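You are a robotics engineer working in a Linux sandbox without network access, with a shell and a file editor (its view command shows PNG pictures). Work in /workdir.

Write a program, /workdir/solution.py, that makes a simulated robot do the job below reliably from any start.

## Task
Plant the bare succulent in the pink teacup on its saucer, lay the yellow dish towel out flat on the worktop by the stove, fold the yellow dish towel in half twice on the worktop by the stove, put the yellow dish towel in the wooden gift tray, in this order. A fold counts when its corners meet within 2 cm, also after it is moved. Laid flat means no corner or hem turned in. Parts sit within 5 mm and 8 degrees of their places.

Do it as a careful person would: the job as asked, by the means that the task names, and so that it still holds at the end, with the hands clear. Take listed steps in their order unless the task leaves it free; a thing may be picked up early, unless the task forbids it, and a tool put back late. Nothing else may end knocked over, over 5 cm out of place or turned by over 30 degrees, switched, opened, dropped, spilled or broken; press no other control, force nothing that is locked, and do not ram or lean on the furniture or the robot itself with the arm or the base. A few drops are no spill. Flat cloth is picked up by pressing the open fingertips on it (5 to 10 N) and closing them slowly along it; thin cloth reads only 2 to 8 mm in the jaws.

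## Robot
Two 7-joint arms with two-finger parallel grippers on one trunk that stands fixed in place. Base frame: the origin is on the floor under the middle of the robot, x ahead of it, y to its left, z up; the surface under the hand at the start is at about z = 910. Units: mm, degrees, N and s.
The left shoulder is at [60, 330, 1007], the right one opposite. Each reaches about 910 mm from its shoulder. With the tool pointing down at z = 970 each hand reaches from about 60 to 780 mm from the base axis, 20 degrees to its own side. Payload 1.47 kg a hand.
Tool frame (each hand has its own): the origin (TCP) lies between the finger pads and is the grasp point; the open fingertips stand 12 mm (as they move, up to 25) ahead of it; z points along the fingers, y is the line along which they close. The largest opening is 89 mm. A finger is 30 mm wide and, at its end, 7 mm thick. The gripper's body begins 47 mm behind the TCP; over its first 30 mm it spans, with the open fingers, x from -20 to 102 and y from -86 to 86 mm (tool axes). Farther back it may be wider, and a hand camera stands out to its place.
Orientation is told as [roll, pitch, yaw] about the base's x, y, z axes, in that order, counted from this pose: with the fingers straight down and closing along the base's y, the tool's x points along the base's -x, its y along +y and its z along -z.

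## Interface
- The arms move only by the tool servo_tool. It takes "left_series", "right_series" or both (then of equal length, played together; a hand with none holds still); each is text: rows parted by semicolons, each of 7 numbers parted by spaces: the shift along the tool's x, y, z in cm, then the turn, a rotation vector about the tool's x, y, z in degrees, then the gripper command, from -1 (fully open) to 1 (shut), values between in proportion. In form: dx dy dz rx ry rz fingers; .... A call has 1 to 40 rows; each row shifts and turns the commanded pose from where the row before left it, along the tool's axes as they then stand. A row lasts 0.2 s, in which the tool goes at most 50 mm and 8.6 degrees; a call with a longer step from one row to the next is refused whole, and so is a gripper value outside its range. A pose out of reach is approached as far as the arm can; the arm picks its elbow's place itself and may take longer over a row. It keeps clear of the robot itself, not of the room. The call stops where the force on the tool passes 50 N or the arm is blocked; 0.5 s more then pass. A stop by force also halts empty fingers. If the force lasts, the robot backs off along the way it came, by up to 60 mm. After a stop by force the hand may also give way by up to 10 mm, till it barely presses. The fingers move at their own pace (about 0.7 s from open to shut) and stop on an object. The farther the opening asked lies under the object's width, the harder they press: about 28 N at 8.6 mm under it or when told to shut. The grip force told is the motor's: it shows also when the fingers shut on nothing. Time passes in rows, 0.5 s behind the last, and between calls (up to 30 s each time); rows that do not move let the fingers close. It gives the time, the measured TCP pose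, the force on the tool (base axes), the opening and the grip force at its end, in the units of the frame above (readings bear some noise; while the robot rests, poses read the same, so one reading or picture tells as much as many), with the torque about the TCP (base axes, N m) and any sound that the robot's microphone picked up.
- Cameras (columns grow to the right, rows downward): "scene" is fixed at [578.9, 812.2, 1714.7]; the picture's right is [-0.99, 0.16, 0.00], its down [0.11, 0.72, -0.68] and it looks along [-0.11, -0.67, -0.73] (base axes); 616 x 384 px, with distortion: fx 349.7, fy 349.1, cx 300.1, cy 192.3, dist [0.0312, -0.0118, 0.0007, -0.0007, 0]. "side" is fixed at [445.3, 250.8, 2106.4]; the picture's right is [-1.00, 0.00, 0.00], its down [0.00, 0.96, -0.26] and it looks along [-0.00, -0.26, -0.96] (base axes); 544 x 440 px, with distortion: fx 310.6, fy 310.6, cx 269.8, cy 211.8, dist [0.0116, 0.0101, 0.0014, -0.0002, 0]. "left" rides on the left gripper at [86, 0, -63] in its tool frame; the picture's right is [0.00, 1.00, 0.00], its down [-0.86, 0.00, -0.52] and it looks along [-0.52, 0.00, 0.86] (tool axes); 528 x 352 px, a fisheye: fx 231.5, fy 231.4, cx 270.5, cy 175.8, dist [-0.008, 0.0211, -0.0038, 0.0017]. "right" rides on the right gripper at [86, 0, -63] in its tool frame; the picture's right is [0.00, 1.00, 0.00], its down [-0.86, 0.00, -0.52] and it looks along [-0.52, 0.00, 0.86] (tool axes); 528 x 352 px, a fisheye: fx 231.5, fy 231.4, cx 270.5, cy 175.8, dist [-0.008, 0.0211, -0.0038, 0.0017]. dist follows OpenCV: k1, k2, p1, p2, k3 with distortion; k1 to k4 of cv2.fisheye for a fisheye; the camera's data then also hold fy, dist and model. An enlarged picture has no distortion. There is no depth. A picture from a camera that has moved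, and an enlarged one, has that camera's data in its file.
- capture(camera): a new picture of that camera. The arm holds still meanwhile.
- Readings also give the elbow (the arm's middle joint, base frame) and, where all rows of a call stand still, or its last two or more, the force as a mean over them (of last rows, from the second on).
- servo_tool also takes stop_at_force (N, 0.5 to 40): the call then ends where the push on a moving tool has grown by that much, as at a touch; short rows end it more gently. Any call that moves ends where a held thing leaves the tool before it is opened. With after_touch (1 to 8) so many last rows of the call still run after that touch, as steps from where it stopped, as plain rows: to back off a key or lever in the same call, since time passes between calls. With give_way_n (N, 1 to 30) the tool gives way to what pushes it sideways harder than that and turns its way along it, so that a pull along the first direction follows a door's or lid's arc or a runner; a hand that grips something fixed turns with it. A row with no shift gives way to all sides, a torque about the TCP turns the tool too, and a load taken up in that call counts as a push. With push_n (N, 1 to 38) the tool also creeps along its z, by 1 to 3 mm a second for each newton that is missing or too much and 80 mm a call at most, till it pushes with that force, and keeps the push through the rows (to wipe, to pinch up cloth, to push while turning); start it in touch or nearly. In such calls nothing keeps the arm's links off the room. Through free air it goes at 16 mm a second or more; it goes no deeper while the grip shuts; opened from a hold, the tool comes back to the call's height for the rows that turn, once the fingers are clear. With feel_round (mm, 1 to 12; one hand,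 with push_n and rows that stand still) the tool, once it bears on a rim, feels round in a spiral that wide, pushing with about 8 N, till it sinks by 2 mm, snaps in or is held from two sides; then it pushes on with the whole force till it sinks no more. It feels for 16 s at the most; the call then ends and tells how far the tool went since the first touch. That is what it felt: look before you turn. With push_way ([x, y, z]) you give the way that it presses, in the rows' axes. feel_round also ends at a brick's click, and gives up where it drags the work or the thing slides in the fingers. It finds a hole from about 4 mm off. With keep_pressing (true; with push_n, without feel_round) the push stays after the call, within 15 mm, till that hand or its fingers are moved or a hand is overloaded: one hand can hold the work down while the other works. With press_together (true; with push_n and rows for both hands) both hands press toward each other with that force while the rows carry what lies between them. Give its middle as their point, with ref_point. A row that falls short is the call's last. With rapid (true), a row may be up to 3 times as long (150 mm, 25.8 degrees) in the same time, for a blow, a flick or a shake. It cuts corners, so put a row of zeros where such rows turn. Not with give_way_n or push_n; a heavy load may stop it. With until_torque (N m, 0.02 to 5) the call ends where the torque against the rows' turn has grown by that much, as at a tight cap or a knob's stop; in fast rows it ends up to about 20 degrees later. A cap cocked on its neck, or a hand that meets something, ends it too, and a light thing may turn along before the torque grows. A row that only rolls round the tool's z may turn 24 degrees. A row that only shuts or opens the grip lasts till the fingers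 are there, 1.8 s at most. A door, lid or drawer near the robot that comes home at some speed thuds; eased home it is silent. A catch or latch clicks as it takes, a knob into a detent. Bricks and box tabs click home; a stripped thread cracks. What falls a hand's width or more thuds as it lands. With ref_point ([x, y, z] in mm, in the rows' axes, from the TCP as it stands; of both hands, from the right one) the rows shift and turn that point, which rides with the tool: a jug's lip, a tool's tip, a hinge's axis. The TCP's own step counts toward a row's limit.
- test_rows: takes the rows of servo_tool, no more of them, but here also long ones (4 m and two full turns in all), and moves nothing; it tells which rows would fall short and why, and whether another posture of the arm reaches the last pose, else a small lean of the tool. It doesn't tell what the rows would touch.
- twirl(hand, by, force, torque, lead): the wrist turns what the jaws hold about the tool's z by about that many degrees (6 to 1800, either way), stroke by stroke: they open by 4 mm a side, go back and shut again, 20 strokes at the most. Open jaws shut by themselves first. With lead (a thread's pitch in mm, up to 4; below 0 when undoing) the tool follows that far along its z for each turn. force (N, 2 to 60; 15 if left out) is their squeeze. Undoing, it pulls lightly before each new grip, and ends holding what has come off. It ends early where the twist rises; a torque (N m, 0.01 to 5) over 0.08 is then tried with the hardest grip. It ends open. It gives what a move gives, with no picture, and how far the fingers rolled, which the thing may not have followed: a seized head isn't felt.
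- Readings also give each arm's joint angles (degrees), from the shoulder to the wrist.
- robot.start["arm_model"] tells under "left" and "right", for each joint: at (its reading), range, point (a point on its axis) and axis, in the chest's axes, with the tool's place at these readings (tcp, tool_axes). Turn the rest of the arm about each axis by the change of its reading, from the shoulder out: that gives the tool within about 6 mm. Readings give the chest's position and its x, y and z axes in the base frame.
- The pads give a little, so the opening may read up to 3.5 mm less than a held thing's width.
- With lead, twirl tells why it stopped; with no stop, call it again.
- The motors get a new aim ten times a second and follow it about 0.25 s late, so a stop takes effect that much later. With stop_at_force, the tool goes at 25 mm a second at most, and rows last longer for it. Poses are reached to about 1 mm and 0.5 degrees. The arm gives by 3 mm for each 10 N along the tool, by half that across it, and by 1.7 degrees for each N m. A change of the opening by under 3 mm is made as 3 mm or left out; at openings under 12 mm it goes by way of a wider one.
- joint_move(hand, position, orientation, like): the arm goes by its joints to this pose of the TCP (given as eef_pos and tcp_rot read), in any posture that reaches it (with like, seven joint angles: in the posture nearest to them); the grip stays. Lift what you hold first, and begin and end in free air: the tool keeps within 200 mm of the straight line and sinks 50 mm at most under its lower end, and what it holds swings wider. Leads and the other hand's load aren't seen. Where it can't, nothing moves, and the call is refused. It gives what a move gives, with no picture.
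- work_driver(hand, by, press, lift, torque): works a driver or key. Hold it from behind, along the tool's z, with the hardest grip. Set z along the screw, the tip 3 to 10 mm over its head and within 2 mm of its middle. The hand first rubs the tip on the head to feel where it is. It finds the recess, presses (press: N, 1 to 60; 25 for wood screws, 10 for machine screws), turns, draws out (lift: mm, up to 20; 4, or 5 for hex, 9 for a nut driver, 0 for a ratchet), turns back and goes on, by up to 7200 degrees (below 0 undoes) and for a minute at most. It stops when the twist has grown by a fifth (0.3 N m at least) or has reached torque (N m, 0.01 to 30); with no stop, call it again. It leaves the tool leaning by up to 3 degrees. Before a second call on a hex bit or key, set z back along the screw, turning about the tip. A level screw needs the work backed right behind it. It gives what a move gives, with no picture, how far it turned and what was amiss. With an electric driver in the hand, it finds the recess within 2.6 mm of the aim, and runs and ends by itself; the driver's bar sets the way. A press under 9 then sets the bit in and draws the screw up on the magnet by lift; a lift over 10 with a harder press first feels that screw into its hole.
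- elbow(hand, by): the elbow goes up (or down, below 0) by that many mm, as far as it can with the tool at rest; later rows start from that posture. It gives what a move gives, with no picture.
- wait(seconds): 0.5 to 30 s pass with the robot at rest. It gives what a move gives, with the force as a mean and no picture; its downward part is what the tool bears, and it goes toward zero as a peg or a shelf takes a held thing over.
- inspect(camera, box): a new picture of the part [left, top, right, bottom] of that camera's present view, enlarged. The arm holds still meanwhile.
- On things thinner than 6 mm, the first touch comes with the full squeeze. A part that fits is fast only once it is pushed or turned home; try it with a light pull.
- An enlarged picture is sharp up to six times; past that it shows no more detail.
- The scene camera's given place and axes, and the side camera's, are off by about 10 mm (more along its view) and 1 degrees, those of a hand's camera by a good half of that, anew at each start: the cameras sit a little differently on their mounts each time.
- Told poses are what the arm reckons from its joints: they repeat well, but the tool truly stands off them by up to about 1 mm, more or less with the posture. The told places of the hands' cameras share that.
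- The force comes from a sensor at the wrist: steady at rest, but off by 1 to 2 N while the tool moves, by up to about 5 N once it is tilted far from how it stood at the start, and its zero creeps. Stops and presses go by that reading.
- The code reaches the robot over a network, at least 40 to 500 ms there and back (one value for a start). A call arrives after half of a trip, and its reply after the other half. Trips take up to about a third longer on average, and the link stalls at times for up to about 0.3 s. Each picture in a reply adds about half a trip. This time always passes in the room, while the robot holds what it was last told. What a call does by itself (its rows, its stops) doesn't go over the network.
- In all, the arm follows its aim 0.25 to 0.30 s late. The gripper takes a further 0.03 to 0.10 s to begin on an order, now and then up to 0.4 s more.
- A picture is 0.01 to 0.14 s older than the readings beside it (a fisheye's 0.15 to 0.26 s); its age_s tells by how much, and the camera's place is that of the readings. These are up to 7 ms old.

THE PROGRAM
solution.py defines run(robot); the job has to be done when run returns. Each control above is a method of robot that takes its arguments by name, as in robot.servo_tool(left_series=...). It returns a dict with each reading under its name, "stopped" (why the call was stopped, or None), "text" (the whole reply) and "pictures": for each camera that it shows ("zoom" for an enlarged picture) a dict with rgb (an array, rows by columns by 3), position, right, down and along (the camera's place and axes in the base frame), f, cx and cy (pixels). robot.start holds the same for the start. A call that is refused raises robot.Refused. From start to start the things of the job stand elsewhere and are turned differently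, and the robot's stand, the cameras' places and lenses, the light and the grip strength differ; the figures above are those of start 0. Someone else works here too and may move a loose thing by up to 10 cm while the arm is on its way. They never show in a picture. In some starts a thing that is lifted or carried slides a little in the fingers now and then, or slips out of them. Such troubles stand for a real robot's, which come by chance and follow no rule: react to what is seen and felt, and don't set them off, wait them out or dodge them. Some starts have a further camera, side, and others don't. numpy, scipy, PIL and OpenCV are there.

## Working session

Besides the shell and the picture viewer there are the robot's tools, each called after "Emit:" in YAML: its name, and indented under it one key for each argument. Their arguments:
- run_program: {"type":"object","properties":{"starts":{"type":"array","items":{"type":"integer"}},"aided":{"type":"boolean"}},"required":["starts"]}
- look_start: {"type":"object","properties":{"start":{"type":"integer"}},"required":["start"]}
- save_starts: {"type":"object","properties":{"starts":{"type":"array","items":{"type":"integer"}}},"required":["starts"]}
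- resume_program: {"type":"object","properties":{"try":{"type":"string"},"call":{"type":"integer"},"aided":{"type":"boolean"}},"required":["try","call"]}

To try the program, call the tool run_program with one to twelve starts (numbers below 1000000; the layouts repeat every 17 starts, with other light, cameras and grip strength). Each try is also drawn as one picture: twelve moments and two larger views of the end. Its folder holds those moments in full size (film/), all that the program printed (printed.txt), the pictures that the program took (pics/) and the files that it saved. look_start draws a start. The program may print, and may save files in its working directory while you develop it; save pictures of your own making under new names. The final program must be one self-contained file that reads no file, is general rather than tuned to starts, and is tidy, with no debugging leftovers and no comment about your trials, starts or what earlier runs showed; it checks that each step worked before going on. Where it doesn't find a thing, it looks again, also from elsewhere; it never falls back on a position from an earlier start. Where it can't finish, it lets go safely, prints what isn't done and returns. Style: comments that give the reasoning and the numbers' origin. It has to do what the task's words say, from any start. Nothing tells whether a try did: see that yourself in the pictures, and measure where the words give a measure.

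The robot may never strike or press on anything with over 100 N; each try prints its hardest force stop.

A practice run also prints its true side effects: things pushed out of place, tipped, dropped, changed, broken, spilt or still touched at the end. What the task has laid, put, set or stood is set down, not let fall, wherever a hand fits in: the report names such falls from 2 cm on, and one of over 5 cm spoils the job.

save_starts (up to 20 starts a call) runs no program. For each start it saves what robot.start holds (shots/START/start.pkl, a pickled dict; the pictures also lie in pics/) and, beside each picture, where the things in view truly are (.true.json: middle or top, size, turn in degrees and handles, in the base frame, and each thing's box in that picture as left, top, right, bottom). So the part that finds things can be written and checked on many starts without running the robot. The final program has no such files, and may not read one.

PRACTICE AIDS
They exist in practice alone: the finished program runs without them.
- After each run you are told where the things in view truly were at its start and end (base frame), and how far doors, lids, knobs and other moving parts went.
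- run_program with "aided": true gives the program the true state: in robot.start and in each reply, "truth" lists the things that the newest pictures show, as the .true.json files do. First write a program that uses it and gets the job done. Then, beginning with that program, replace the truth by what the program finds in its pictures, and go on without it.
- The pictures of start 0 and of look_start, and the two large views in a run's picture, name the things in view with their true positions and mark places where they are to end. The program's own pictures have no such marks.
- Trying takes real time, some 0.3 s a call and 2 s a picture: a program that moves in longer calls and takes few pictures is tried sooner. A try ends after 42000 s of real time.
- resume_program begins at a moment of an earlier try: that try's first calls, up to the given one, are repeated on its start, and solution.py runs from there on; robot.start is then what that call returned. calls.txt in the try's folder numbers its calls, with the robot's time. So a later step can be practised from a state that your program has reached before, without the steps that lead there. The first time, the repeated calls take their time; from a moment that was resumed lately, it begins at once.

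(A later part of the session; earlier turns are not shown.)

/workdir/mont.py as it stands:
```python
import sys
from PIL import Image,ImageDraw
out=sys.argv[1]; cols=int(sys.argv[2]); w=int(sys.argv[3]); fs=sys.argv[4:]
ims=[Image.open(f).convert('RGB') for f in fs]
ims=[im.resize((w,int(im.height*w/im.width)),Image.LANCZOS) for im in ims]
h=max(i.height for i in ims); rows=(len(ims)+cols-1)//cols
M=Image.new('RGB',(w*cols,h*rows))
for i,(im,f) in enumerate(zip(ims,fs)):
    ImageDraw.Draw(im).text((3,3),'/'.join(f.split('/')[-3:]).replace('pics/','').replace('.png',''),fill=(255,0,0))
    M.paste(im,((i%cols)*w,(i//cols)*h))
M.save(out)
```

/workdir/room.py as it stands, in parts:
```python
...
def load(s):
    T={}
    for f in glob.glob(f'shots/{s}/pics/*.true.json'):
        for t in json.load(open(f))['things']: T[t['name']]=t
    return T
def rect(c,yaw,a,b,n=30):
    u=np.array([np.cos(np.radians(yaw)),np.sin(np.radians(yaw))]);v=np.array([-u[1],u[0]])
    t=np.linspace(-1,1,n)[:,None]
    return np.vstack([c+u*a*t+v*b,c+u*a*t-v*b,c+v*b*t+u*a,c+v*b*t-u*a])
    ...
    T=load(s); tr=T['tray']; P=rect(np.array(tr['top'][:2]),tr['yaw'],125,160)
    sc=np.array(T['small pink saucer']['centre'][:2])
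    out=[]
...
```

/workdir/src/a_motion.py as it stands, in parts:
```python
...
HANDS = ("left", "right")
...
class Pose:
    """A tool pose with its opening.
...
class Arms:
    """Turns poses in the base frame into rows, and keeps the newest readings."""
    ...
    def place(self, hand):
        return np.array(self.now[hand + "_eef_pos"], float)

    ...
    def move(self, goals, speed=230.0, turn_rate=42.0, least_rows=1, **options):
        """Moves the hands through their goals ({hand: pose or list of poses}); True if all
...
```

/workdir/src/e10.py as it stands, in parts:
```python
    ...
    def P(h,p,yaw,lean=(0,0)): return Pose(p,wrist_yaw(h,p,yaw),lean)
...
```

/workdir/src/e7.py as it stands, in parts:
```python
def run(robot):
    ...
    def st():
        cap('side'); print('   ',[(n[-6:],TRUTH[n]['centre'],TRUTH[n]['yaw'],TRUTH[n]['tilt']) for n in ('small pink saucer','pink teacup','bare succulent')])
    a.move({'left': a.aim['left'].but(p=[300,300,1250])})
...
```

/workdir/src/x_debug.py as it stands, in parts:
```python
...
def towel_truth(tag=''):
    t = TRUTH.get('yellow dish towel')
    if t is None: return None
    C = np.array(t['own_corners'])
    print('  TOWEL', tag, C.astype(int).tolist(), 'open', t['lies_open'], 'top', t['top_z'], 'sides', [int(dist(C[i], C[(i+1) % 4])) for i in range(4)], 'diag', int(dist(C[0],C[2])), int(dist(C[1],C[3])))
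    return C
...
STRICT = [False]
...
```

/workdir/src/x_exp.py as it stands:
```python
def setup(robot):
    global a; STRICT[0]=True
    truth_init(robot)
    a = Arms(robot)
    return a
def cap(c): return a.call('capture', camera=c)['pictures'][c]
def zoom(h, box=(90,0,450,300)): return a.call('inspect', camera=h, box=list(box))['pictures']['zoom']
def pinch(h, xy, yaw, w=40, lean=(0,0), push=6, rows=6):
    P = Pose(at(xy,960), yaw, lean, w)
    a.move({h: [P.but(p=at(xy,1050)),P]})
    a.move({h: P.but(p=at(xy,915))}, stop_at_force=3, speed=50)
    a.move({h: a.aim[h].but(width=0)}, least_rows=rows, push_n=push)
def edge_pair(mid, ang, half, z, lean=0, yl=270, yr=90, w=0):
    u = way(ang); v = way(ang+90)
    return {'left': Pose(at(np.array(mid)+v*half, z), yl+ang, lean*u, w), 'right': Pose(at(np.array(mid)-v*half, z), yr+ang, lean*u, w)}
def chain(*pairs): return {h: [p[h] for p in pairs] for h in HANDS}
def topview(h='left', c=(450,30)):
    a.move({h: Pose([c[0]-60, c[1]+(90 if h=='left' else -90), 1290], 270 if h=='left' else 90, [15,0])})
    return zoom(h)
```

```bash
cd /workdir && cat > lay.py <<'E'
from room import *
import cv2
W=np.zeros((3*270,6*210,3),np.uint8)
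for s in range(17):
    T=load(s); off=T['worktop by the stove']['top'][1]
    tr=T['tray']; P=rect(np.array(tr['top'][:2]),tr['yaw'],125,160)
    g=lambda n:np.array(T[n]['centre'][:2])
    print(s,'off',off,'tray',tr['top'][:2],tr['yaw'],'ymin %d xmin %d'%(P[:,1].min(),P[:,0].min()),'sau',g('small pink saucer'),'cup',g('pink teacup'),'suc',g('bare succulent'),'heap',g('yellow dish towel'),'gap %d'%(P[:,1].min()-g('small pink saucer')[1]-57))
    im=np.full((270,210,3),255,np.uint8)
    f=lambda p:(int((p[0]-100)/4),int((500-p[1])/4))
    cv2.rectangle(im,f((198,700)),f((822,-700)),(200,200,200),-1)
    for p in P: cv2.circle(im,f(p),1,(0,80,160),-1)
    for n,r,c in (('small pink saucer',57,(200,100,255)),('pink teacup',30,(100,0,255)),('bare succulent',24,(0,160,0)),('blue trellis hoop',70,(255,0,0)),('green trellis dome',62,(0,100,0))):
        if n in T: cv2.circle(im,f(g(n)),r//4,c,-1)
    cv2.fillPoly(im,[np.array([f(p) for p in T['yellow dish towel']['corners']])],(0,220,255))
    for y in (330,-330): cv2.circle(im,f((110,y)),3,(0,0,0),-1)
    cv2.putText(im,str(s),(2,135),0,.5,(0,0,0))
    W[(s//6)*270:(s//6+1)*270,(s%6)*210:(s%6+1)*210]=im
cv2.imwrite('v/lay.png',W)
E
python3 lay.py
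```

```text
0 off 0.0 tray [572.0, 393.0] -112.0 ymin 217 xmin 376 sau [ 423. -155.] cup [ 636. -259.] suc [ 704. -349.] heap [620.  68.] gap 315
1 off -200.0 tray [636.0, 195.0] -94.0 ymin 59 xmin 467 sau [ 522. -450.] cup [ 690. -453.] suc [ 730. -616.] heap [ 606. -141.] gap 452
2 off 100.0 tray [492.0, 491.0] -96.0 ymin 349 xmin 319 sau [ 418. -210.] cup [634. -30.] suc [ 731. -265.] heap [704. 117.] gap 502
3 off 0.0 tray [496.0, 391.0] -96.0 ymin 249 xmin 323 sau [ 609. -307.] cup [ 682. -174.] suc [ 657. -434.] heap [588. -21.] gap 499
4 off 0.0 tray [535.0, 471.0] -83.0 ymin 327 xmin 360 sau [ 536. -353.] cup [ 663. -267.] suc [ 684. -448.] heap [559.  -6.] gap 623
5 off 0.0 tray [524.0, 473.0] -102.0 ymin 317 xmin 341 sau [ 478. -195.] cup [ 673. -338.] suc [ 443. -350.] heap [697.   7.] gap 455
6 off -100.0 tray [552.0, 305.0] -117.0 ymin 120 xmin 352 sau [ 573. -280.] cup [ 706. -235.] suc [ 765. -419.] heap [598. -93.] gap 343
7 off 0.0 tray [516.0, 366.0] -96.0 ymin 224 xmin 343 sau [ 514. -314.] cup [ 670. -246.] suc [ 644. -418.] heap [607. -28.] gap 481
8 off 0.0 tray [564.0, 311.0] -96.0 ymin 169 xmin 391 sau [ 561. -138.] cup [ 727. -345.] suc [ 475. -354.] heap [707.  34.] gap 250
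9 off -50.0 tray [499.0, 310.0] -84.0 ymin 168 xmin 326 sau [ 497. -260.] cup [ 699. -249.] suc [ 692. -499.] heap [605. -54.] gap 371
10 off -50.0 tray [618.0, 326.0] -78.0 ymin 170 xmin 435 sau [ 373. -348.] cup [ 644. -234.] suc [ 549. -412.] heap [610. -88.] gap 461
11 off 100.0 tray [567.0, 504.0] -117.0 ymin 319 xmin 367 sau [480. -69.] cup [ 714. -118.] suc [ 625. -257.] heap [609.  65.] gap 331
12 off 0.0 tray [577.0, 433.0] -92.0 ymin 302 xmin 412 sau [ 567. -317.] cup [ 581. -180.] suc [ 705. -343.] heap [564. -43.] gap 562
13 off -100.0 tray [602.0, 372.0] -85.0 ymin 233 xmin 431 sau [ 445. -308.] cup [ 651. -232.] suc [ 714. -408.] heap [602. -50.] gap 484
14 off 0.0 tray [566.0, 410.0] -92.0 ymin 279 xmin 401 sau [ 530. -300.] cup [ 710. -205.] suc [ 694. -392.] heap [658.  31.] gap 522
15 off 0.0 tray [616.0, 467.0] -94.0 ymin 331 xmin 447 sau [ 486. -186.] cup [ 701. -228.] suc [ 704. -326.] heap [654. -12.] gap 460
16 off 50.0 tray [542.0, 518.0] -92.0 ymin 387 xmin 377 sau [ 427. -133.] cup [ 688. -170.] suc [ 637. -277.] heap [699.  71.] gap 463
```

View /workdir/v/lay.png

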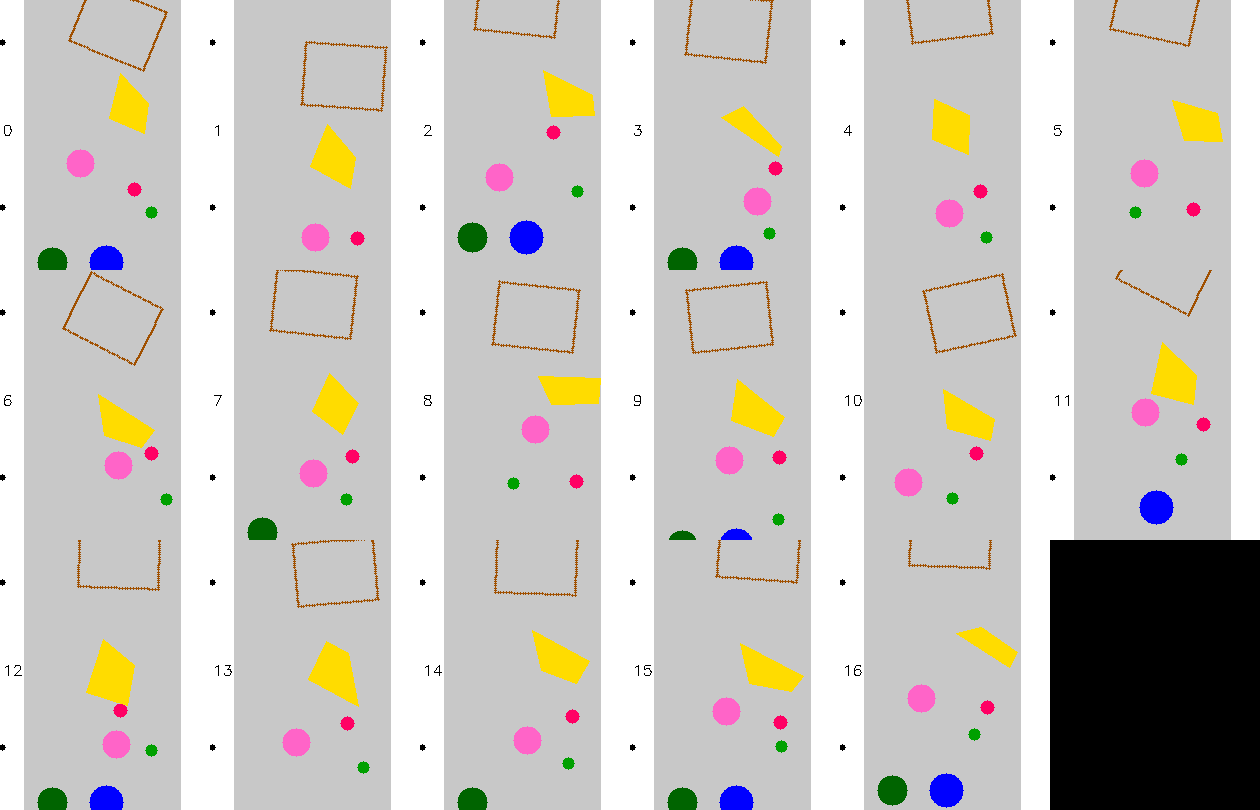

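```bash
cd /workdir && cat > t1.py <<'E'
import pickle,glob,numpy as np,cv2
from PIL import Image
rows=[]
for f in ('runs/016_start14/survey_3660.pkl','runs/016_start1/survey_3200.pkl','runs/016_start9/survey_3122.pkl'):
    shots,T=pickle.load(open(f,'rb'))
    print({k:v for k,v in shots[0][1].items() if k!='rgb'})
    rows.append(np.hstack([cv2.resize(shots[i][1]['rgb'],(396,264),interpolation=cv2.INTER_AREA) for i in (0,1,3,8)]))
Image.fromarray(np.vstack(rows)).save('v/m.png')
E
python3 t1.py
```

```text
{'position': array([ 400.3,  416. , 1334.1]), 'right': array([ 1.e+00, -2.e-03,  7.e-04]), 'down': array([-0.0021, -0.8573,  0.5149]), 'along': array([-5.000e-04, -5.149e-01, -8.573e-01]), 'f': 231.5, 'cx': 270.5, 'cy': 175.8, 'fy': 231.4, 'dist': array([-0.008 ,  0.0211, -0.0038,  0.0017]), 'model': 'fisheye', 'age_s': 0.176}
{'position': array([ 400.3,  416.4, 1331. ]), 'right': array([ 1.0e+00, -1.7e-03, -6.0e-04]), 'down': array([-0.0012, -0.8535,  0.521 ]), 'along': array([-0.0014, -0.521 , -0.8535]), 'f': 231.5, 'cx': 270.5, 'cy': 175.8, 'fy': 231.4, 'dist': array([-0.008 ,  0.0211, -0.0038,  0.0017]), 'model': 'fisheye', 'age_s': 0.23}
{'position': array([ 399.4,  416.7, 1333.5]), 'right': array([1.    , 0.0012, 0.0015]), 'down': array([ 3.000e-04, -8.540e-01,  5.204e-01]), 'along': array([ 0.0019, -0.5204, -0.854 ]), 'f': 231.5, 'cx': 270.5, 'cy': 175.8, 'fy': 231.4, 'dist': array([-0.008 ,  0.0211, -0.0038,  0.0017]), 'model': 'fisheye', 'age_s': 0.209}
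```

View /workdir/v/m.png

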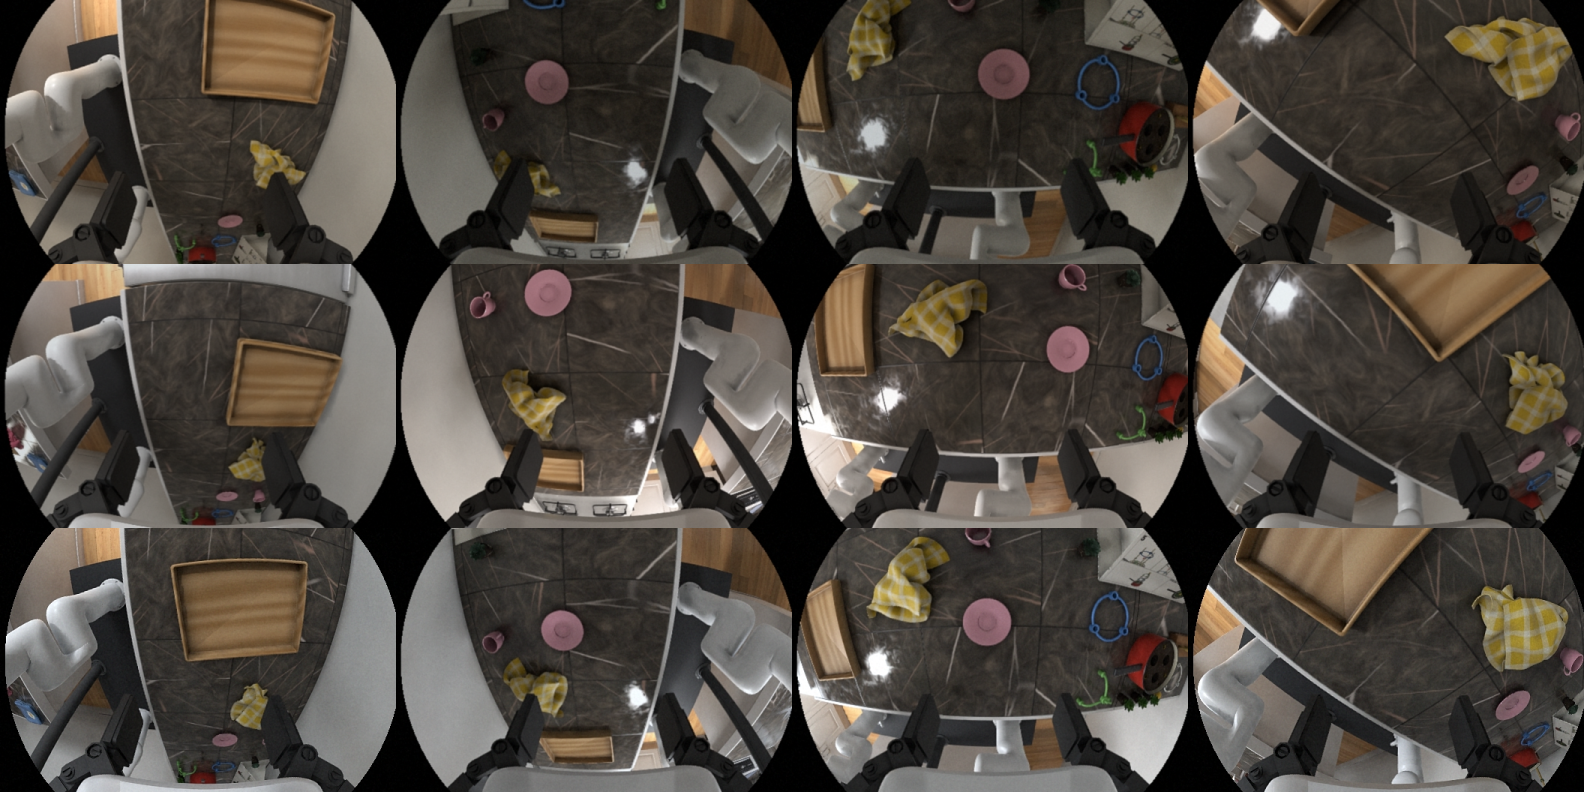

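```bash
cd /workdir && cat > src/b_view.py <<'E'


TABLE = 910.0                  # the worktop's height, from the task's description
FRONT, WALL = 198.0, 822.0     # its front edge and the wall behind it, as x


class Sheet:
    """A level grid over the room on which pictures are laid out: rows along x, columns along y."""

    def __init__(self, low, high, step):
        self.low, self.step = np.array(low, float), step
        self.shape = tuple(np.round((np.array(high) - self.low) / step).astype(int) + 1)
        self.xy = self.point(np.moveaxis(np.indices(self.shape), 0, -1))

    @classmethod
    def around(cls, centre, half, step):
        return cls(np.asarray(centre[:2]) - half, np.asarray(centre[:2]) + half, step)

    def point(self, cell):
        return self.low + np.asarray(cell) * self.step

    def read(self, layer, xy):
        """The layer's values at these points; zero off the grid."""
        cells = np.moveaxis((np.asarray(xy) - self.low) / self.step, -1, 0)
        flat = ndimage.map_coordinates(layer.astype(np.float32), cells.reshape(2, -1), order=1)
        return flat.reshape(cells.shape[1:])


class View:
    """A hand camera's picture with its pose. mount holds the camera's shift (mm) and turn
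    (degrees) on the hand, in its own axes, against the place that the robot tells."""

    def __init__(self, hand, picture, mount):
        self.hand, self.picture, self.rgb = hand, picture, np.asarray(picture["rgb"])
        told = np.array([picture[k] for k in ("right", "down", "along")], float).T
        self.axes = told @ Rotation.from_rotvec(mount[3:], degrees=True).as_matrix()
        self.eye = np.array(picture["position"], float) + told @ mount[:3]
        self.focal = np.array([picture["f"], picture.get("fy", picture["f"])], float)
        self.middle = np.array([picture["cx"], picture["cy"]], float)

    def pixel(self, points):
        """Where the points lie in the picture, and whether they show there."""
        local = (np.asarray(points, float) - self.eye) @ self.axes
        across = np.maximum(np.linalg.norm(local[..., :2], axis=-1, keepdims=True), 1e-9)
        angle = np.arctan2(across, local[..., 2:])
        if self.picture.get("model") == "fisheye":
            radius = angle * np.polyval([*self.picture["dist"][::-1], 1.0], angle ** 2)
        else:
            radius = np.tan(np.minimum(angle, 1.5))
        side = local[..., :2] / across
        uv = self.middle + self.focal * radius * side
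        inside = (uv >= 1).all(-1) & (uv <= np.array(self.rgb.shape[1::-1]) - 2).all(-1)
        # The lens goes dark from 1.08 rad out; the fingertips begin 0.15 rad under its axis.
        return uv, inside & (angle[..., 0] < 1.05) & ((angle * side)[..., 1] < 0.13)

    def lay_out(self, sheet, z=TABLE):
        """The picture as seen from straight above, true for what lies at height z."""
        uv, seen = self.pixel(np.dstack([sheet.xy, np.full(sheet.shape, z)]))
        return cv2.remap(self.rgb, uv.astype(np.float32), None, cv2.INTER_LINEAR), seen


def grain_matches(views, sheet):
    """Pairs of places at which two views put the same patch of the worktop's grain."""
    half, search = 16, 11  # cells of 2 mm: 64 mm patches, and twice the mounts' stated error
    grains = []
    for view in views:
        rgb, seen = view.lay_out(sheet)
        grey = np.log(rgb.mean(2, dtype=np.float32) + 10)
        # Only the dark top itself lies at a known height: not its glare, nor what stands on it.
        level = cv2.GaussianBlur(grey, (0, 0), 3)
        seen &= (level < np.median(level[seen]) + 0.5) & (vividness(rgb) < 0.3)
        clear = ndimage.minimum_filter(seen, 2 * half + 5, mode="constant")
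        grains.append((cv2.GaussianBlur(grey, (0, 0), 0.8) - level, clear))
    found, edge = [], half + search
    for i, j in zip(*np.triu_indices(len(views), 1)):
        (one, clear), (two, clear_too) = grains[i], grains[j]
        spots = np.argwhere((clear & clear_too)[edge:-edge:half, edge:-edge:half]) * half + edge
        for r, c in spots:
            score = cv2.matchTemplate(two[r - edge:r + edge + 1, c - edge:c + edge + 1],
                                      one[r - half:r + half + 1, c - half:c + half + 1],
                                      cv2.TM_CCOEFF_NORMED)
            y, x = np.unravel_index(score.argmax(), score.shape)
            if score[y, x] > 0.55 and 0 < min(y, x) and max(y, x) < 2 * search:
                slope = np.array(np.gradient(score[y - 1:y + 2, x - 1:x + 2]))[:, 1, 1]
                bend = np.array([np.diff(score[y - 1:y + 2, x], 2), np.diff(score[y, x - 1:x + 2], 2)])
                shift = np.array([y, x]) - search - slope / np.minimum(bend[:, 0], -1e-6)
                found.append((i, j, *sheet.point((r, c)), *sheet.point(shift + (r, c))))
    return np.array(found).reshape(-1, 6)


def vividness(rgb):
    smooth = cv2.GaussianBlur(rgb.astype(np.float32), (0, 0), 1.5)
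    return np.ptp(smooth, axis=2) / (smooth.max(2) + 40)


def calibrate(views):
    """The cameras' mounts that make these views, taken with differently turned wrists, agree
    on the worktop's grain. The stated error of some 5 mm would miss the saucer's well."""
    sheet = Sheet((FRONT, -700), (WALL, 700), 2.0)
    mounts = np.zeros(12)

    def remounted(values):
        return [View(v.hand, v.picture, values.reshape(2, 6)[HANDS.index(v.hand)]) for v in views]

    for _ in range(2):
        current = remounted(mounts)
        matches = grain_matches(current, sheet)
        which = matches[:, :2].astype(int)
        points = np.dstack([matches[:, 2:].reshape(-1, 2, 2), np.full(which.shape, TABLE)])
        eyes, axes = np.array([v.eye for v in current]), np.array([v.axes for v in current])
        rays = np.einsum("nkij,nki->nkj", axes[which], points - eyes[which])

        def misses(values):
            trial = remounted(values)
            eye = np.array([v.eye for v in trial])[which]
            ray = np.einsum("nkij,nkj->nki", np.array([v.axes for v in trial])[which], rays)
            hit = eye + ray * (TABLE - eye[..., 2:]) / ray[..., 2:]
            return np.r_[(hit[:, 0, :2] - hit[:, 1, :2]).ravel(), values / np.tile([6, 6, 6, .6, .6, .6], 2)]

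        mounts = least_squares(misses, mounts, loss="cauchy", f_scale=1.0).x
        if DEBUG: print(len(matches), np.median(np.abs(misses(mounts*0))), np.median(np.abs(misses(mounts))), mounts.round(2))
    return dict(zip(HANDS, mounts.reshape(2, 6)))
E
cat > lib.py <<'E'
import glob,pickle,time
import numpy as np
from PIL import Image
DEBUG=True
for _f in sorted(glob.glob('/workdir/src/[a-h]_*.py')): exec(compile(open(_f).read(),_f,'exec'))
np.set_printoptions(precision=2, suppress=True, linewidth=200)
E
cat > t2.py <<'E'
from lib import *
out=[]
for f in ('runs/016_start14/survey_3660.pkl','runs/016_start1/survey_3200.pkl','runs/016_start9/survey_3122.pkl'):
    shots,T=pickle.load(open(f,'rb'))
    V=[View(h,p,np.zeros(6)) for h,p,_,_ in shots]
    t=time.time(); M=calibrate(V); print('time',time.time()-t)
    print(' subset'); calibrate([V[i] for i in (0,1,2,3,4,5)])
    print(' subset'); calibrate([V[i] for i in (2,3,4,7,8,5)])
    sh=Sheet((150,-750),(860,700),2.0)
    for MM in ({h:np.zeros(6) for h in HANDS},M):
        L=[View(v.hand,v.picture,MM[v.hand]).lay_out(sh) for v in V]
        S=sum(r*s[...,None].astype(float) for r,s in L)/np.maximum(sum(s.astype(float) for r,s in L),1)[...,None]
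        out.append(np.clip(S*1.5,0,255).astype(np.uint8))
Image.fromarray(np.vstack([np.hstack(out[i:i+2]) for i in (0,2,4)])).save('v/m.png')
E
python3 t2.py
```

```text
1142 5.74222950106487 0.29068598989155703 [ 2.79  0.09  0.68  0.39  0.17  0.02 -0.38  8.62  5.2  -0.22  0.24 -0.16]
1348 5.942587339878671 0.2292682938586097 [ 2.8   0.09  0.67  0.39  0.17  0.01 -0.3   8.58  5.17 -0.23  0.24 -0.18]
time 2.5734214782714844
 subset
394 9.017120911587881 0.3047221830117053 [ 3.04 -0.6   0.44  0.31  0.15  0.02 -0.1   8.57  5.3  -0.23  0.21 -0.16]
514 9.452648444554548 0.23336894895545868 [ 2.78 -0.49  0.61  0.34  0.17  0.02 -0.05  8.28  5.1  -0.27  0.22 -0.18]
 subset
460 8.962811769885107 0.32066257002402765 [ 2.56 -0.1   0.73  0.36  0.18  0.02 -0.3   8.89  5.02 -0.2   0.24 -0.19]
468 9.052456032714275 0.23203640385668223 [ 2.63 -0.11  0.68  0.36  0.18  0.02 -0.22  8.48  4.93 -0.26  0.25 -0.21]
1162 2.584578131301626 0.3840680458005181 [ 4.22  1.34 -3.01 -0.05 -0.81 -0.1  -0.43  0.06 -5.26 -0.16 -0.65  0.11]
1227 2.7865109400338497 0.2997949551943435 [ 4.24  1.1  -3.02 -0.09 -0.81 -0.1  -0.52 -0.08 -5.3  -0.18 -0.64  0.14]
time 2.35140061378479
 subset
437 4.027102821083929 0.29914345730908565 [ 3.97  0.48 -2.58 -0.15 -0.78 -0.09  0.23  1.02 -6.22 -0.07 -0.73  0.2 ]
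460 4.362900674179528 0.199905625127343 [ 4.12  0.48 -2.73 -0.17 -0.79 -0.09 -0.01  1.31 -5.87 -0.02 -0.71  0.2 ]
 subset
308 3.8188736648631334 0.3960898462786844 [ 4.09  1.08 -2.87 -0.11 -0.8  -0.11 -1.47 -0.48 -5.69 -0.25 -0.51  0.17]
328 3.7033813113964698 0.3115616574856972 [ 4.1   1.09 -2.95 -0.11 -0.8  -0.11 -1.53 -0.81 -5.77 -0.31 -0.5   0.18]
944 2.4125278923012843 0.38148916686103007 [  2.23   0.29  -7.36  -0.71  -0.34  -0.19   0.47  -0.96 -18.65  -0.17  -0.02   0.18]
1083 2.6870404125755556 0.33095746058374687 [  2.4    0.73  -7.6   -0.66  -0.37  -0.19   0.41  -0.98 -18.75  -0.17  -0.01   0.14]
time 1.9997072219848633
 subset
340 3.5161412664348006 0.3110255139108631 [  2.13   0.66  -7.68  -0.6   -0.36  -0.12   1.3   -0.69 -19.75  -0.18  -0.13   0.28]
389 3.6723898089402525 0.24589100684240806 [  3.18   0.04  -7.68  -0.72  -0.42  -0.15   1.16  -1.05 -19.28  -0.2   -0.11   0.24]
 subset
259 4.703780897074665 0.4502570345325978 [  1.29   0.02  -7.11  -0.71  -0.28  -0.11   0.09   0.63 -19.79  -0.04  -0.01   0.17]
305 4.7662805724198165 0.3156283941389333 [  1.88   0.15  -8.09  -0.77  -0.37  -0.15   0.29   0.7  -19.66  -0.03  -0.02   0.12]
```

View /workdir/v/m.png

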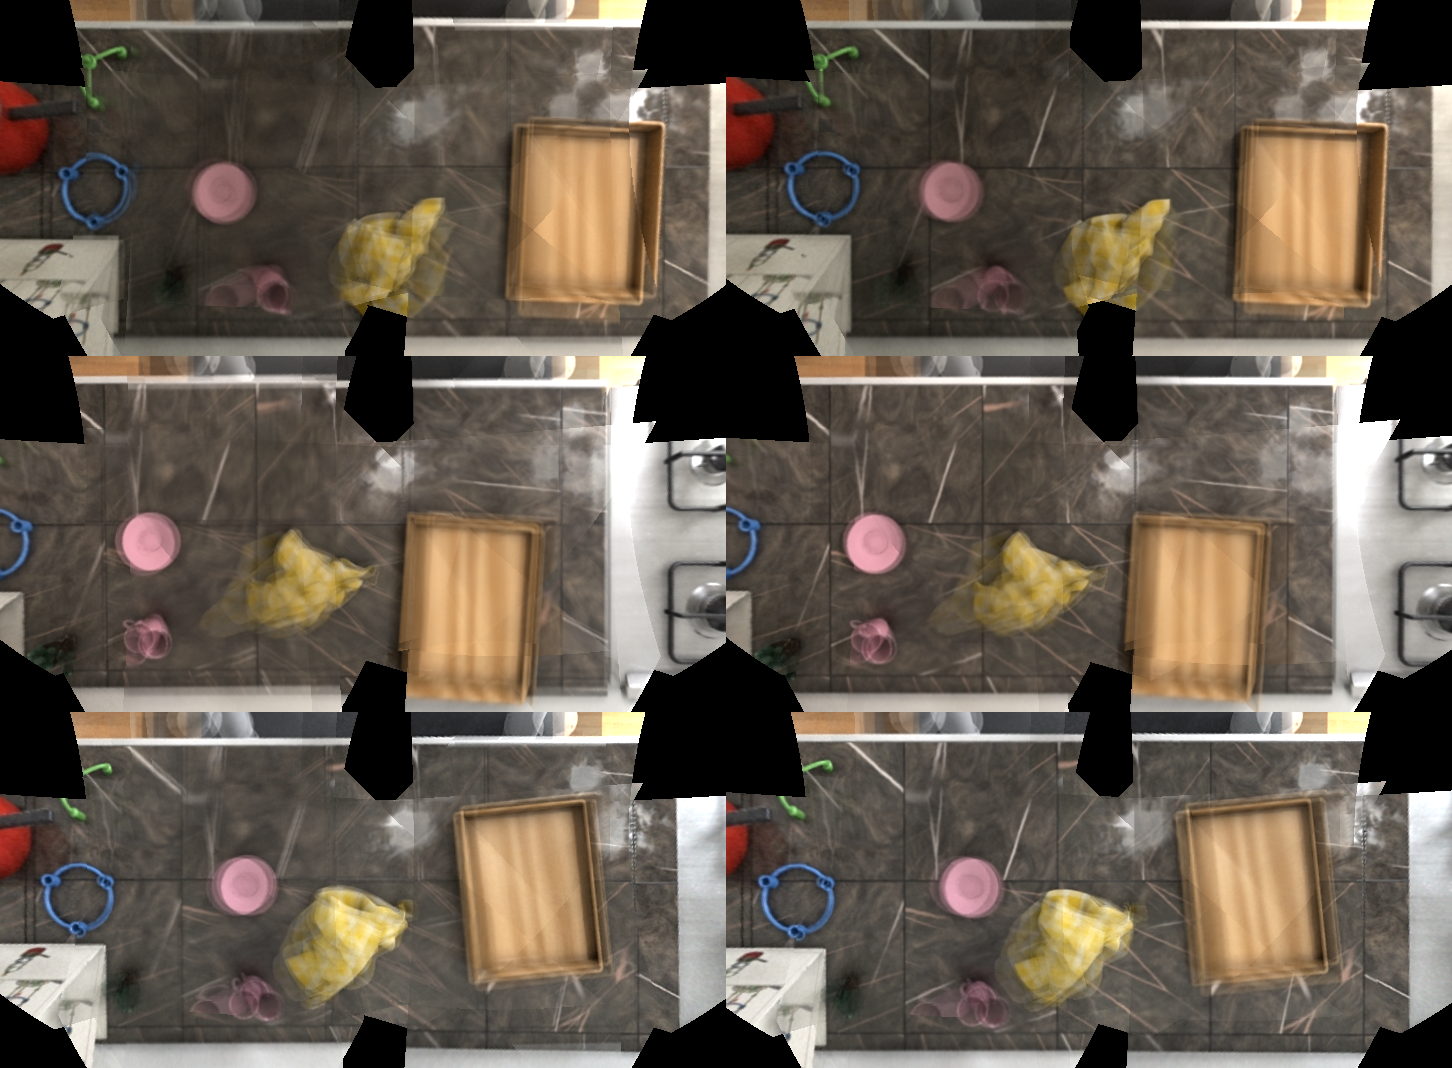

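```bash
cd /workdir && ls runs/*/pics/*zoom.png | tr '\n' ' '; python3 mont.py v/m.png 3 460 runs/008_start0/pics/028_zoom.png runs/008_start0/pics/042_zoom.png $(ls runs/013_start0/pics/*zoom.png) $(ls runs/006_start0/pics/*zoom.png | sed -n '3,4p')
```

```text
runs/002_start0/pics/002_zoom.png runs/002_start0/pics/005_zoom.png runs/002_start0/pics/007_zoom.png runs/002_start0/pics/010_zoom.png runs/002_start0/pics/013_zoom.png runs/003_start0/pics/029_zoom.png runs/003_start0/pics/032_zoom.png runs/003_start0/pics/035_zoom.png runs/006_start0/pics/014_zoom.png runs/006_start0/pics/026_zoom.png runs/007_start0/pics/031_zoom.png runs/007_start0/pics/045_zoom.png runs/008_start0/pics/028_zoom.png runs/008_start0/pics/042_zoom.png runs/009_start8/pics/005_zoom.png runs/010_start8/pics/010_zoom.png runs/010_start8/pics/022_zoom.png runs/010_start8/pics/029_zoom.png runs/010_start8/pics/034_zoom.png runs/010_start8/pics/043_zoom.png runs/011_start0/pics/045_zoom.png runs/012_start0/pics/046_zoom.png runs/012_start0/pics/052_zoom.png runs/013_start0/pics/048_zoom.png runs/013_start0/pics/063_zoom.png runs/014_start0/pics/047_zoom.png runs/014_start0/pics/050_zoom.png runs/014_start0/pics/052_zoom.png runs/014_start0/pics/054_zoom.png runs/014_start0/pics/057_zoom.png runs/014_start0/pics/059_zoom.png runs/014_start0/pics/066_zoom.png runs/014_start0/pics/068_zoom.png runs/014_start0/pics/071_zoom.png runs/014_start0/pics/073_zoom.png runs/014_start0/pics/075_zoom.png runs/014_start0/pics/079_zoom.png runs/015_start0/pics/047_zoom.png runs/015_start0/pics/050_zoom.png runs/015_start0/pics/052_zoom.png runs/015_start0/pics/058_zoom.png runs/015_start0/pics/061_zoom.png runs/015_start0/pics/063_zoom.png runs/015_start0/pics/069_zoom.png runs/015_start0/pics/071_zoom.png runs/015_start0/pics/073_zoom.png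 runs/015_start0/pics/079_zoom.png runs/015_start0/pics/082_zoom.png runs/015_start0/pics/084_zoom.png runs/015_start0/pics/090_zoom.png runs/015_start0/pics/092_zoom.png runs/015_start0/pics/094_zoom.png runs/015_start0/pics/100_zoom.png runs/015_start0/pics/102_zoom.png runs/015_start0/pics/105_zoom.png runs/015_start0/pics/110_zoom.png runs/015_start0/pics/113_zoom.png runs/015_start0/pics/115_zoom.png 
```

View /workdir/v/m.png

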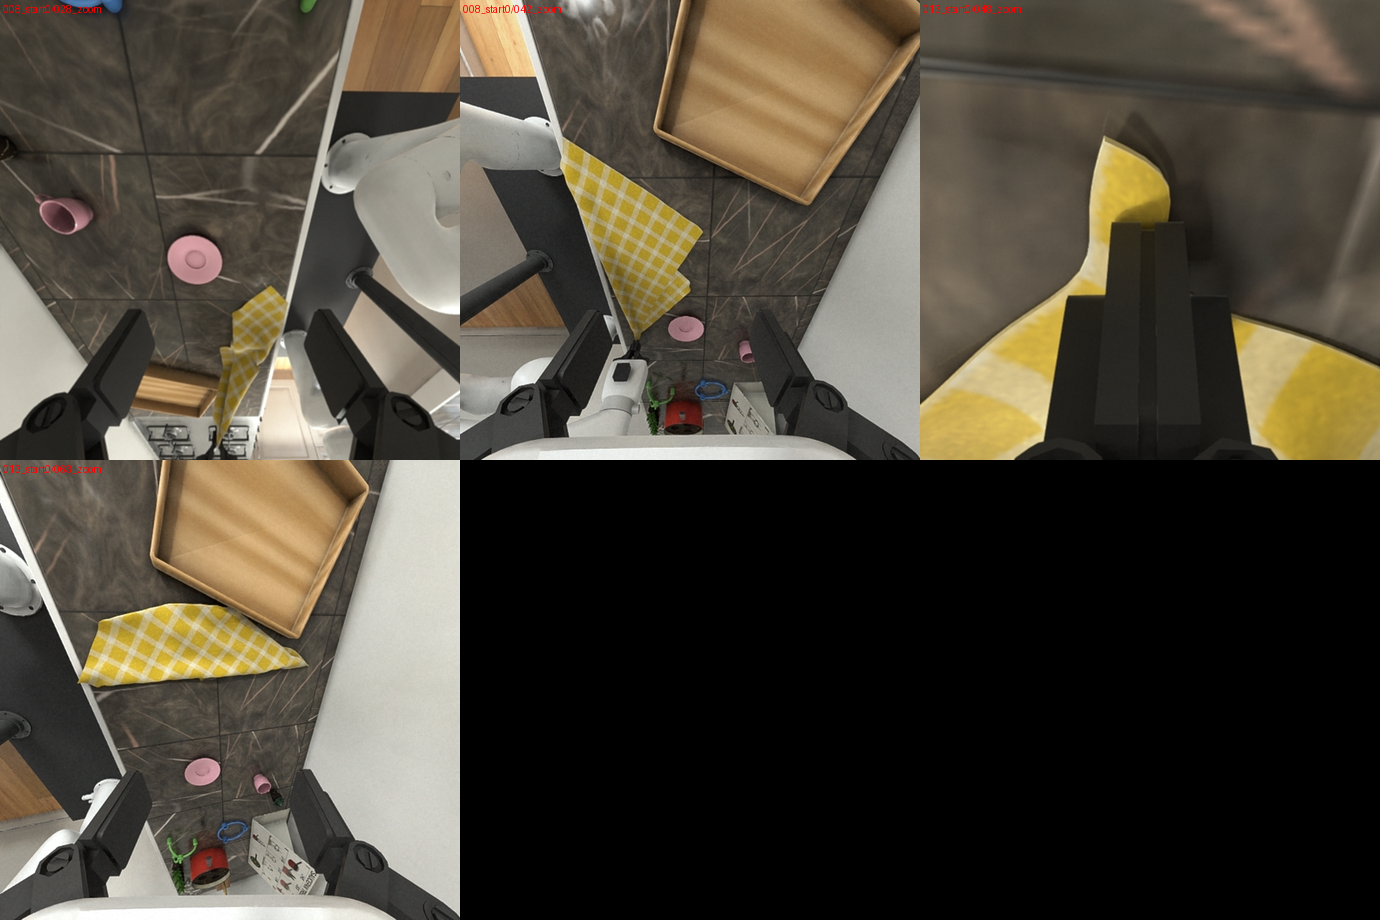

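```bash
cd /workdir && cat > t3.py <<'E'
from lib import *
import room
# colour statistics from the start pictures of the hand cameras + surveys
def stats(views,T,tag):
    for v in views:
        sh=Sheet((210,-700),(810,700),2.0); rgb,seen=v.lay_out(sh)
        if seen.sum()<5000: continue
        L=np.log(cv2.GaussianBlur(rgb.astype(np.float32),(0,0),1)+4)
        g=L[...,1]; dark=seen&(g<np.percentile(g[seen],40))
        ref=np.median(L[dark],axis=0)
        s=f'{tag} {v.hand[0]} top{np.exp(ref).round()-4}'
        for n,z,r,key in (('yellow dish towel',960,45,'centre'),('tray',917,80,'top'),('small pink saucer',920,40,'centre'),('pink teacup',950,18,'centre'),('bare succulent',968,17,'centre')):
            if n not in T: continue
            sh2=Sheet.around(T[n][key],r,2.0); c,se=v.lay_out(sh2,z)
            se&=np.linalg.norm(sh2.xy-T[n][key][:2],axis=-1)<r
            if se.mean()<.6: continue
            l=np.log(cv2.GaussianBlur(c.astype(np.float32),(0,0),.7)+4)[se]-ref
            q=lambda x:'%.2f..%.2f'%tuple(np.percentile(x,[10,90]))
            s+=f' |{n[-5:]} G{q(l[:,1])} rg{q(l[:,0]-l[:,1])} gb{q(l[:,1]-l[:,2])}'
        if '|' in s: print(s)
for s in (0,2,3,5,7,11,13,16):
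    d=pickle.load(open(f'shots/{s}/start.pkl','rb'))
    stats([View(h,d['pictures'][h],np.zeros(6)) for h in HANDS],room.load(s),s)
for f in ('runs/016_start14/survey_3660.pkl','runs/016_start1/survey_3200.pkl','runs/016_start9/survey_3122.pkl'):
    shots,T=pickle.load(open(f,'rb'))
    stats([View(h,p,np.zeros(6)) for h,p,_,_ in shots[2:4]],T,f[9:16])
E
python3 t3.py
```

```text
0 l top[50. 47. 41.] |aucer G0.67..0.88 rg0.24..0.27 gb-0.17..-0.15
0 r top[47. 42. 36.] |aucer G0.86..1.14 rg0.17..0.23 gb-0.17..-0.15
2 l top[49. 39. 32.] |tray G0.83..1.05 rg0.08..0.14 gb0.19..0.28 |aucer G0.75..0.89 rg0.20..0.22 gb-0.20..-0.18
2 r top[46. 38. 32.] |aucer G0.99..1.16 rg0.17..0.20 gb-0.22..-0.19
3 l top[44. 38. 32.] |tray G0.83..1.08 rg0.10..0.16 gb0.18..0.27
3 r top[48. 41. 34.] |tray G0.87..1.15 rg0.07..0.13 gb0.14..0.26
5 l top[49. 41. 33.] |tray G1.06..1.25 rg0.08..0.14 gb0.19..0.30 |aucer G0.89..1.00 rg0.21..0.24 gb-0.22..-0.20 |ulent G-0.25..0.14 rg-0.36..-0.09 gb-0.15..0.13
5 r top[42. 36. 29.] |tray G1.24..1.40 rg0.06..0.12 gb0.16..0.26 |aucer G1.00..1.10 rg0.18..0.21 gb-0.23..-0.21 |ulent G-0.94..-0.04 rg-0.43..-0.32 gb0.09..0.28
7 l top[42. 35. 30.] |tray G1.07..1.27 rg0.07..0.14 gb0.18..0.28 |aucer G0.77..0.94 rg0.21..0.24 gb-0.22..-0.19
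11 l top[37. 35. 32.] |aucer G0.89..1.03 rg0.22..0.25 gb-0.23..-0.20
13 l top[45. 42. 37.] |aucer G0.73..0.83 rg0.24..0.26 gb-0.19..-0.17
13 r top[55. 49. 45.] |aucer G0.72..0.86 rg0.21..0.23 gb-0.18..-0.16
16 l top[66. 54. 46.] |aucer G0.76..0.93 rg0.19..0.21 gb-0.20..-0.19
16 r top[58. 49. 40.] |aucer G0.92..1.13 rg0.14..0.17 gb-0.21..-0.19
start14 l top[48. 42. 35.] |towel G0.71..1.12 rg-0.02..0.09 gb0.15..0.95 |tray G0.92..1.12 rg0.07..0.14 gb0.13..0.20 |aucer G0.47..0.67 rg0.19..0.24 gb-0.16..-0.14
start14 r top[36. 32. 27.] |towel G0.85..1.24 rg-0.02..0.09 gb0.16..0.92 |aucer G0.54..0.76 rg0.24..0.27 gb-0.18..-0.16
start1/ l top[46. 41. 36.] |towel G0.59..0.94 rg-0.00..0.10 gb0.16..0.86 |tray G0.73..0.96 rg0.11..0.19 gb0.21..0.31
start1/ r top[49. 43. 37.] |towel G0.53..1.06 rg-0.01..0.10 gb0.15..0.98 |tray G0.94..1.13 rg0.09..0.15 gb0.18..0.27 |aucer G0.76..0.91 rg0.22..0.25 gb-0.21..-0.20 |eacup G-0.66..0.12 rg0.28..0.47 gb-0.26..-0.21
start9/ l top[47. 44. 41.] |towel G0.91..1.15 rg-0.01..0.10 gb0.18..1.03 |tray G0.75..0.98 rg0.11..0.17 gb0.18..0.24 |aucer G0.53..0.70 rg0.21..0.26 gb-0.19..-0.15
start9/ r top[51. 47. 43.] |towel G0.49..1.31 rg-0.01..0.07 gb0.07..0.68 |tray G0.97..1.19 rg0.08..0.13 gb0.11..0.20 |aucer G0.64..0.83 rg0.24..0.27 gb-0.18..-0.16 |ulent G-0.30..0.62 rg-0.37..-0.05 gb-0.01..0.14
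```

```bash
cd /workdir && cat > src/e11.py <<'E'
def run(robot):
    setup(robot); STRICT[0]=False; VERB[0]=False
    Arms.move=_move
    a.move({'left':Pose([350,200,1150],270,width=0),'right':Pose([350,-200,1150],90,width=0)})
    for xn,xf,z in ((245,455,965),(400,610,1040),(245,700,1040)):
      for yf,yn,ln in ((270,90,0),(180,360,0),(270,90,25)):
        a.move({'left':Pose([xf,200,z+60],yf,width=0),'right':Pose([xn,-200,z+60],yn,width=0)})
        g=lambda y:{'left':Pose([xf,y,z],yf,[0,-ln],0),'right':Pose([xn,y,z],yn,[0,ln],0)}
        ok=a.move(g(0)); out=f'x {xn} {xf} yaw {yf} {yn} lean {ln} mid {ok} {a.place("left")} {a.place("right")}'
        if ok:
            for y in (200 if xf>460 else 230,-330):
                ok=a.move(g(y)); out+=f' | {y} {ok} at {a.place("left")[1]:.0f} {a.place("right")[1]:.0f} el {np.round(a.now["left_elbow"])} {np.round(a.now["right_elbow"])} {a.now["stopped"]}'
                a.move(g(0))
        print(out)
        a.move({'left':Pose([xf,200,z+60],yf,width=0),'right':Pose([xn,-200,z+60],yn,width=0)})
E
cat src/a_motion.py src/x_debug.py src/x_exp.py src/e11.py > solution.py
```

```text
(no output)
```

Emit:
run_program:
  starts: [16]
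  aided: true

```text
start 16: the program ran to its end; ended at 178 s after 56 calls; force stops 0; side effects: none; picture: runs/017_start16/film.png
truly, at the start (base frame, mm): small pink saucer middle [427.0, -133.0, 919.0], turned 146.0 degrees; pink teacup middle [688.0, -170.0, 936.0], turned -91.0 degrees; bare succulent middle [637.0, -277.0, 945.0], turned -174.0 degrees; yellow dish towel middle [699.0, 71.0, 936.0], its own corners [[565.0, 125.0, 931.0], [665.0, 151.0, 926.0], [776.0, -11.0, 911.0], [623.0, 106.0, 959.0]], 18% lying open; worktop by the stove top [510.0, 50.0, 910.0], turned -90.0 degrees; tray top [542.0, 518.0, 917.0], turned -92.0 degrees; green trellis dome middle [308.0, -500.0, 948.0], turned -90.0 degrees; sweet pea seedling middle [257.0, -620.0, 951.0], turned -90.0 degrees; sweet pea seedling middle [257.0, -692.0, 951.0], turned -90.0 degrees; old red saucepan middle [402.0, -625.0, 962.0], turned -90.0 degrees; sweet pea seedling middle [257.0, -764.0, 951.0], turned -90.0 degrees; blue trellis hoop middle [526.0, -500.0, 918.0], turned -90.0 degrees; beaded cane middle [462.0, -845.0, 1060.0], turned -90.0 degrees
truly, at the end (base frame, mm): small pink saucer middle [427.0, -133.0, 919.0], turned 146.0 degrees; pink teacup middle [688.0, -170.0, 936.0], turned -91.0 degrees; bare succulent middle [637.0, -277.0, 945.0], turned -174.0 degrees; yellow dish towel middle [699.0, 71.0, 936.0], its own corners [[565.0, 125.0, 931.0], [665.0, 151.0, 926.0], [776.0, -11.0, 911.0], [623.0, 106.0, 959.0]], 18% lying open; worktop by the stove top [510.0, 50.0, 910.0], turned -90.0 degrees; tray top [542.0, 518.0, 917.0], turned -92.0 degrees
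x 245 455 yaw 270 90 lean 0 mid True [455.3   1.2 965.1] [245.4   0.4 965.4] | 230 True at 228 229 el [  50.  320. 1304.] [ -14. -107. 1190.] None | -330 False at -238 -247 el [ 223.  101. 1104.] [-179. -268. 1173.] None
x 245 455 yaw 180 360 lean 0 mid True [454.2   1.4 965.2] [244.2   0.3 964.6] | 230 True at 227 230 el [  54.  330. 1305.] [  81. -162. 1252.] None | -330 False at -238 -247 el [ 222.   98. 1099.] [ -23. -574. 1156.] None
x 245 455 yaw 270 90 lean 25 mid True [454.9  -0.8 965.1] [244.9   0.1 964.6] | 230 True at 229 230 el [  48.  332. 1304.] [ -40. -175. 1241.] None | -330 True at -331 -331 el [ 223.  125. 1149.] [-148. -273. 1212.] None
x 400 610 yaw 270 90 lean 0 mid True [ 610.2    0.2 1041.6] [ 398.6    1.2 1040.6] | 200 True at 199 199 el [ 209.  340. 1265.] [ 227. -179. 1202.] None | -330 False at -39 -82 el [ 284.  186. 1140.] [  18. -273. 1296.] None
x 400 610 yaw 180 360 lean 0 mid True [ 609.6    0.7 1041. ] [ 401.6    0.8 1041. ] | 200 True at 198 199 el [ 210.  346. 1263.] [ 189. -164. 1218.] None | -330 False at -40 -80 el [ 285.  182. 1135.] [  50. -327. 1304.] None
x 400 610 yaw 270 90 lean 25 mid True [ 610.5   -0.6 1039.5] [ 398.6    0.4 1040.9] | 200 True at 199 200 el [ 184.  346. 1277.] [ 196. -273. 1266.] None | -330 False at -172 -207 el [ 285.  171. 1119.] [ -24. -262. 1284.] None
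x 245 700 yaw 270 90 lean 0 mid False [ 675.4  190.2 1094.7] [ 245.8 -160.2 1088.2]
x 245 700 yaw 180 360 lean 0 mid False [ 685.6  202.7 1094.7] [ 244.2 -160.  1087.5]
x 245 700 yaw 270 90 lean 25 mid True [ 698.3    0.1 1039.5] [ 245.     0.3 1039.8] | 200 True at 198 200 el [ 281.  352. 1205.] [  17. -253. 1291.] None | -330 False at 1 -41 el [ 323.  237. 1111.] [-133. -339. 1234.] None
```

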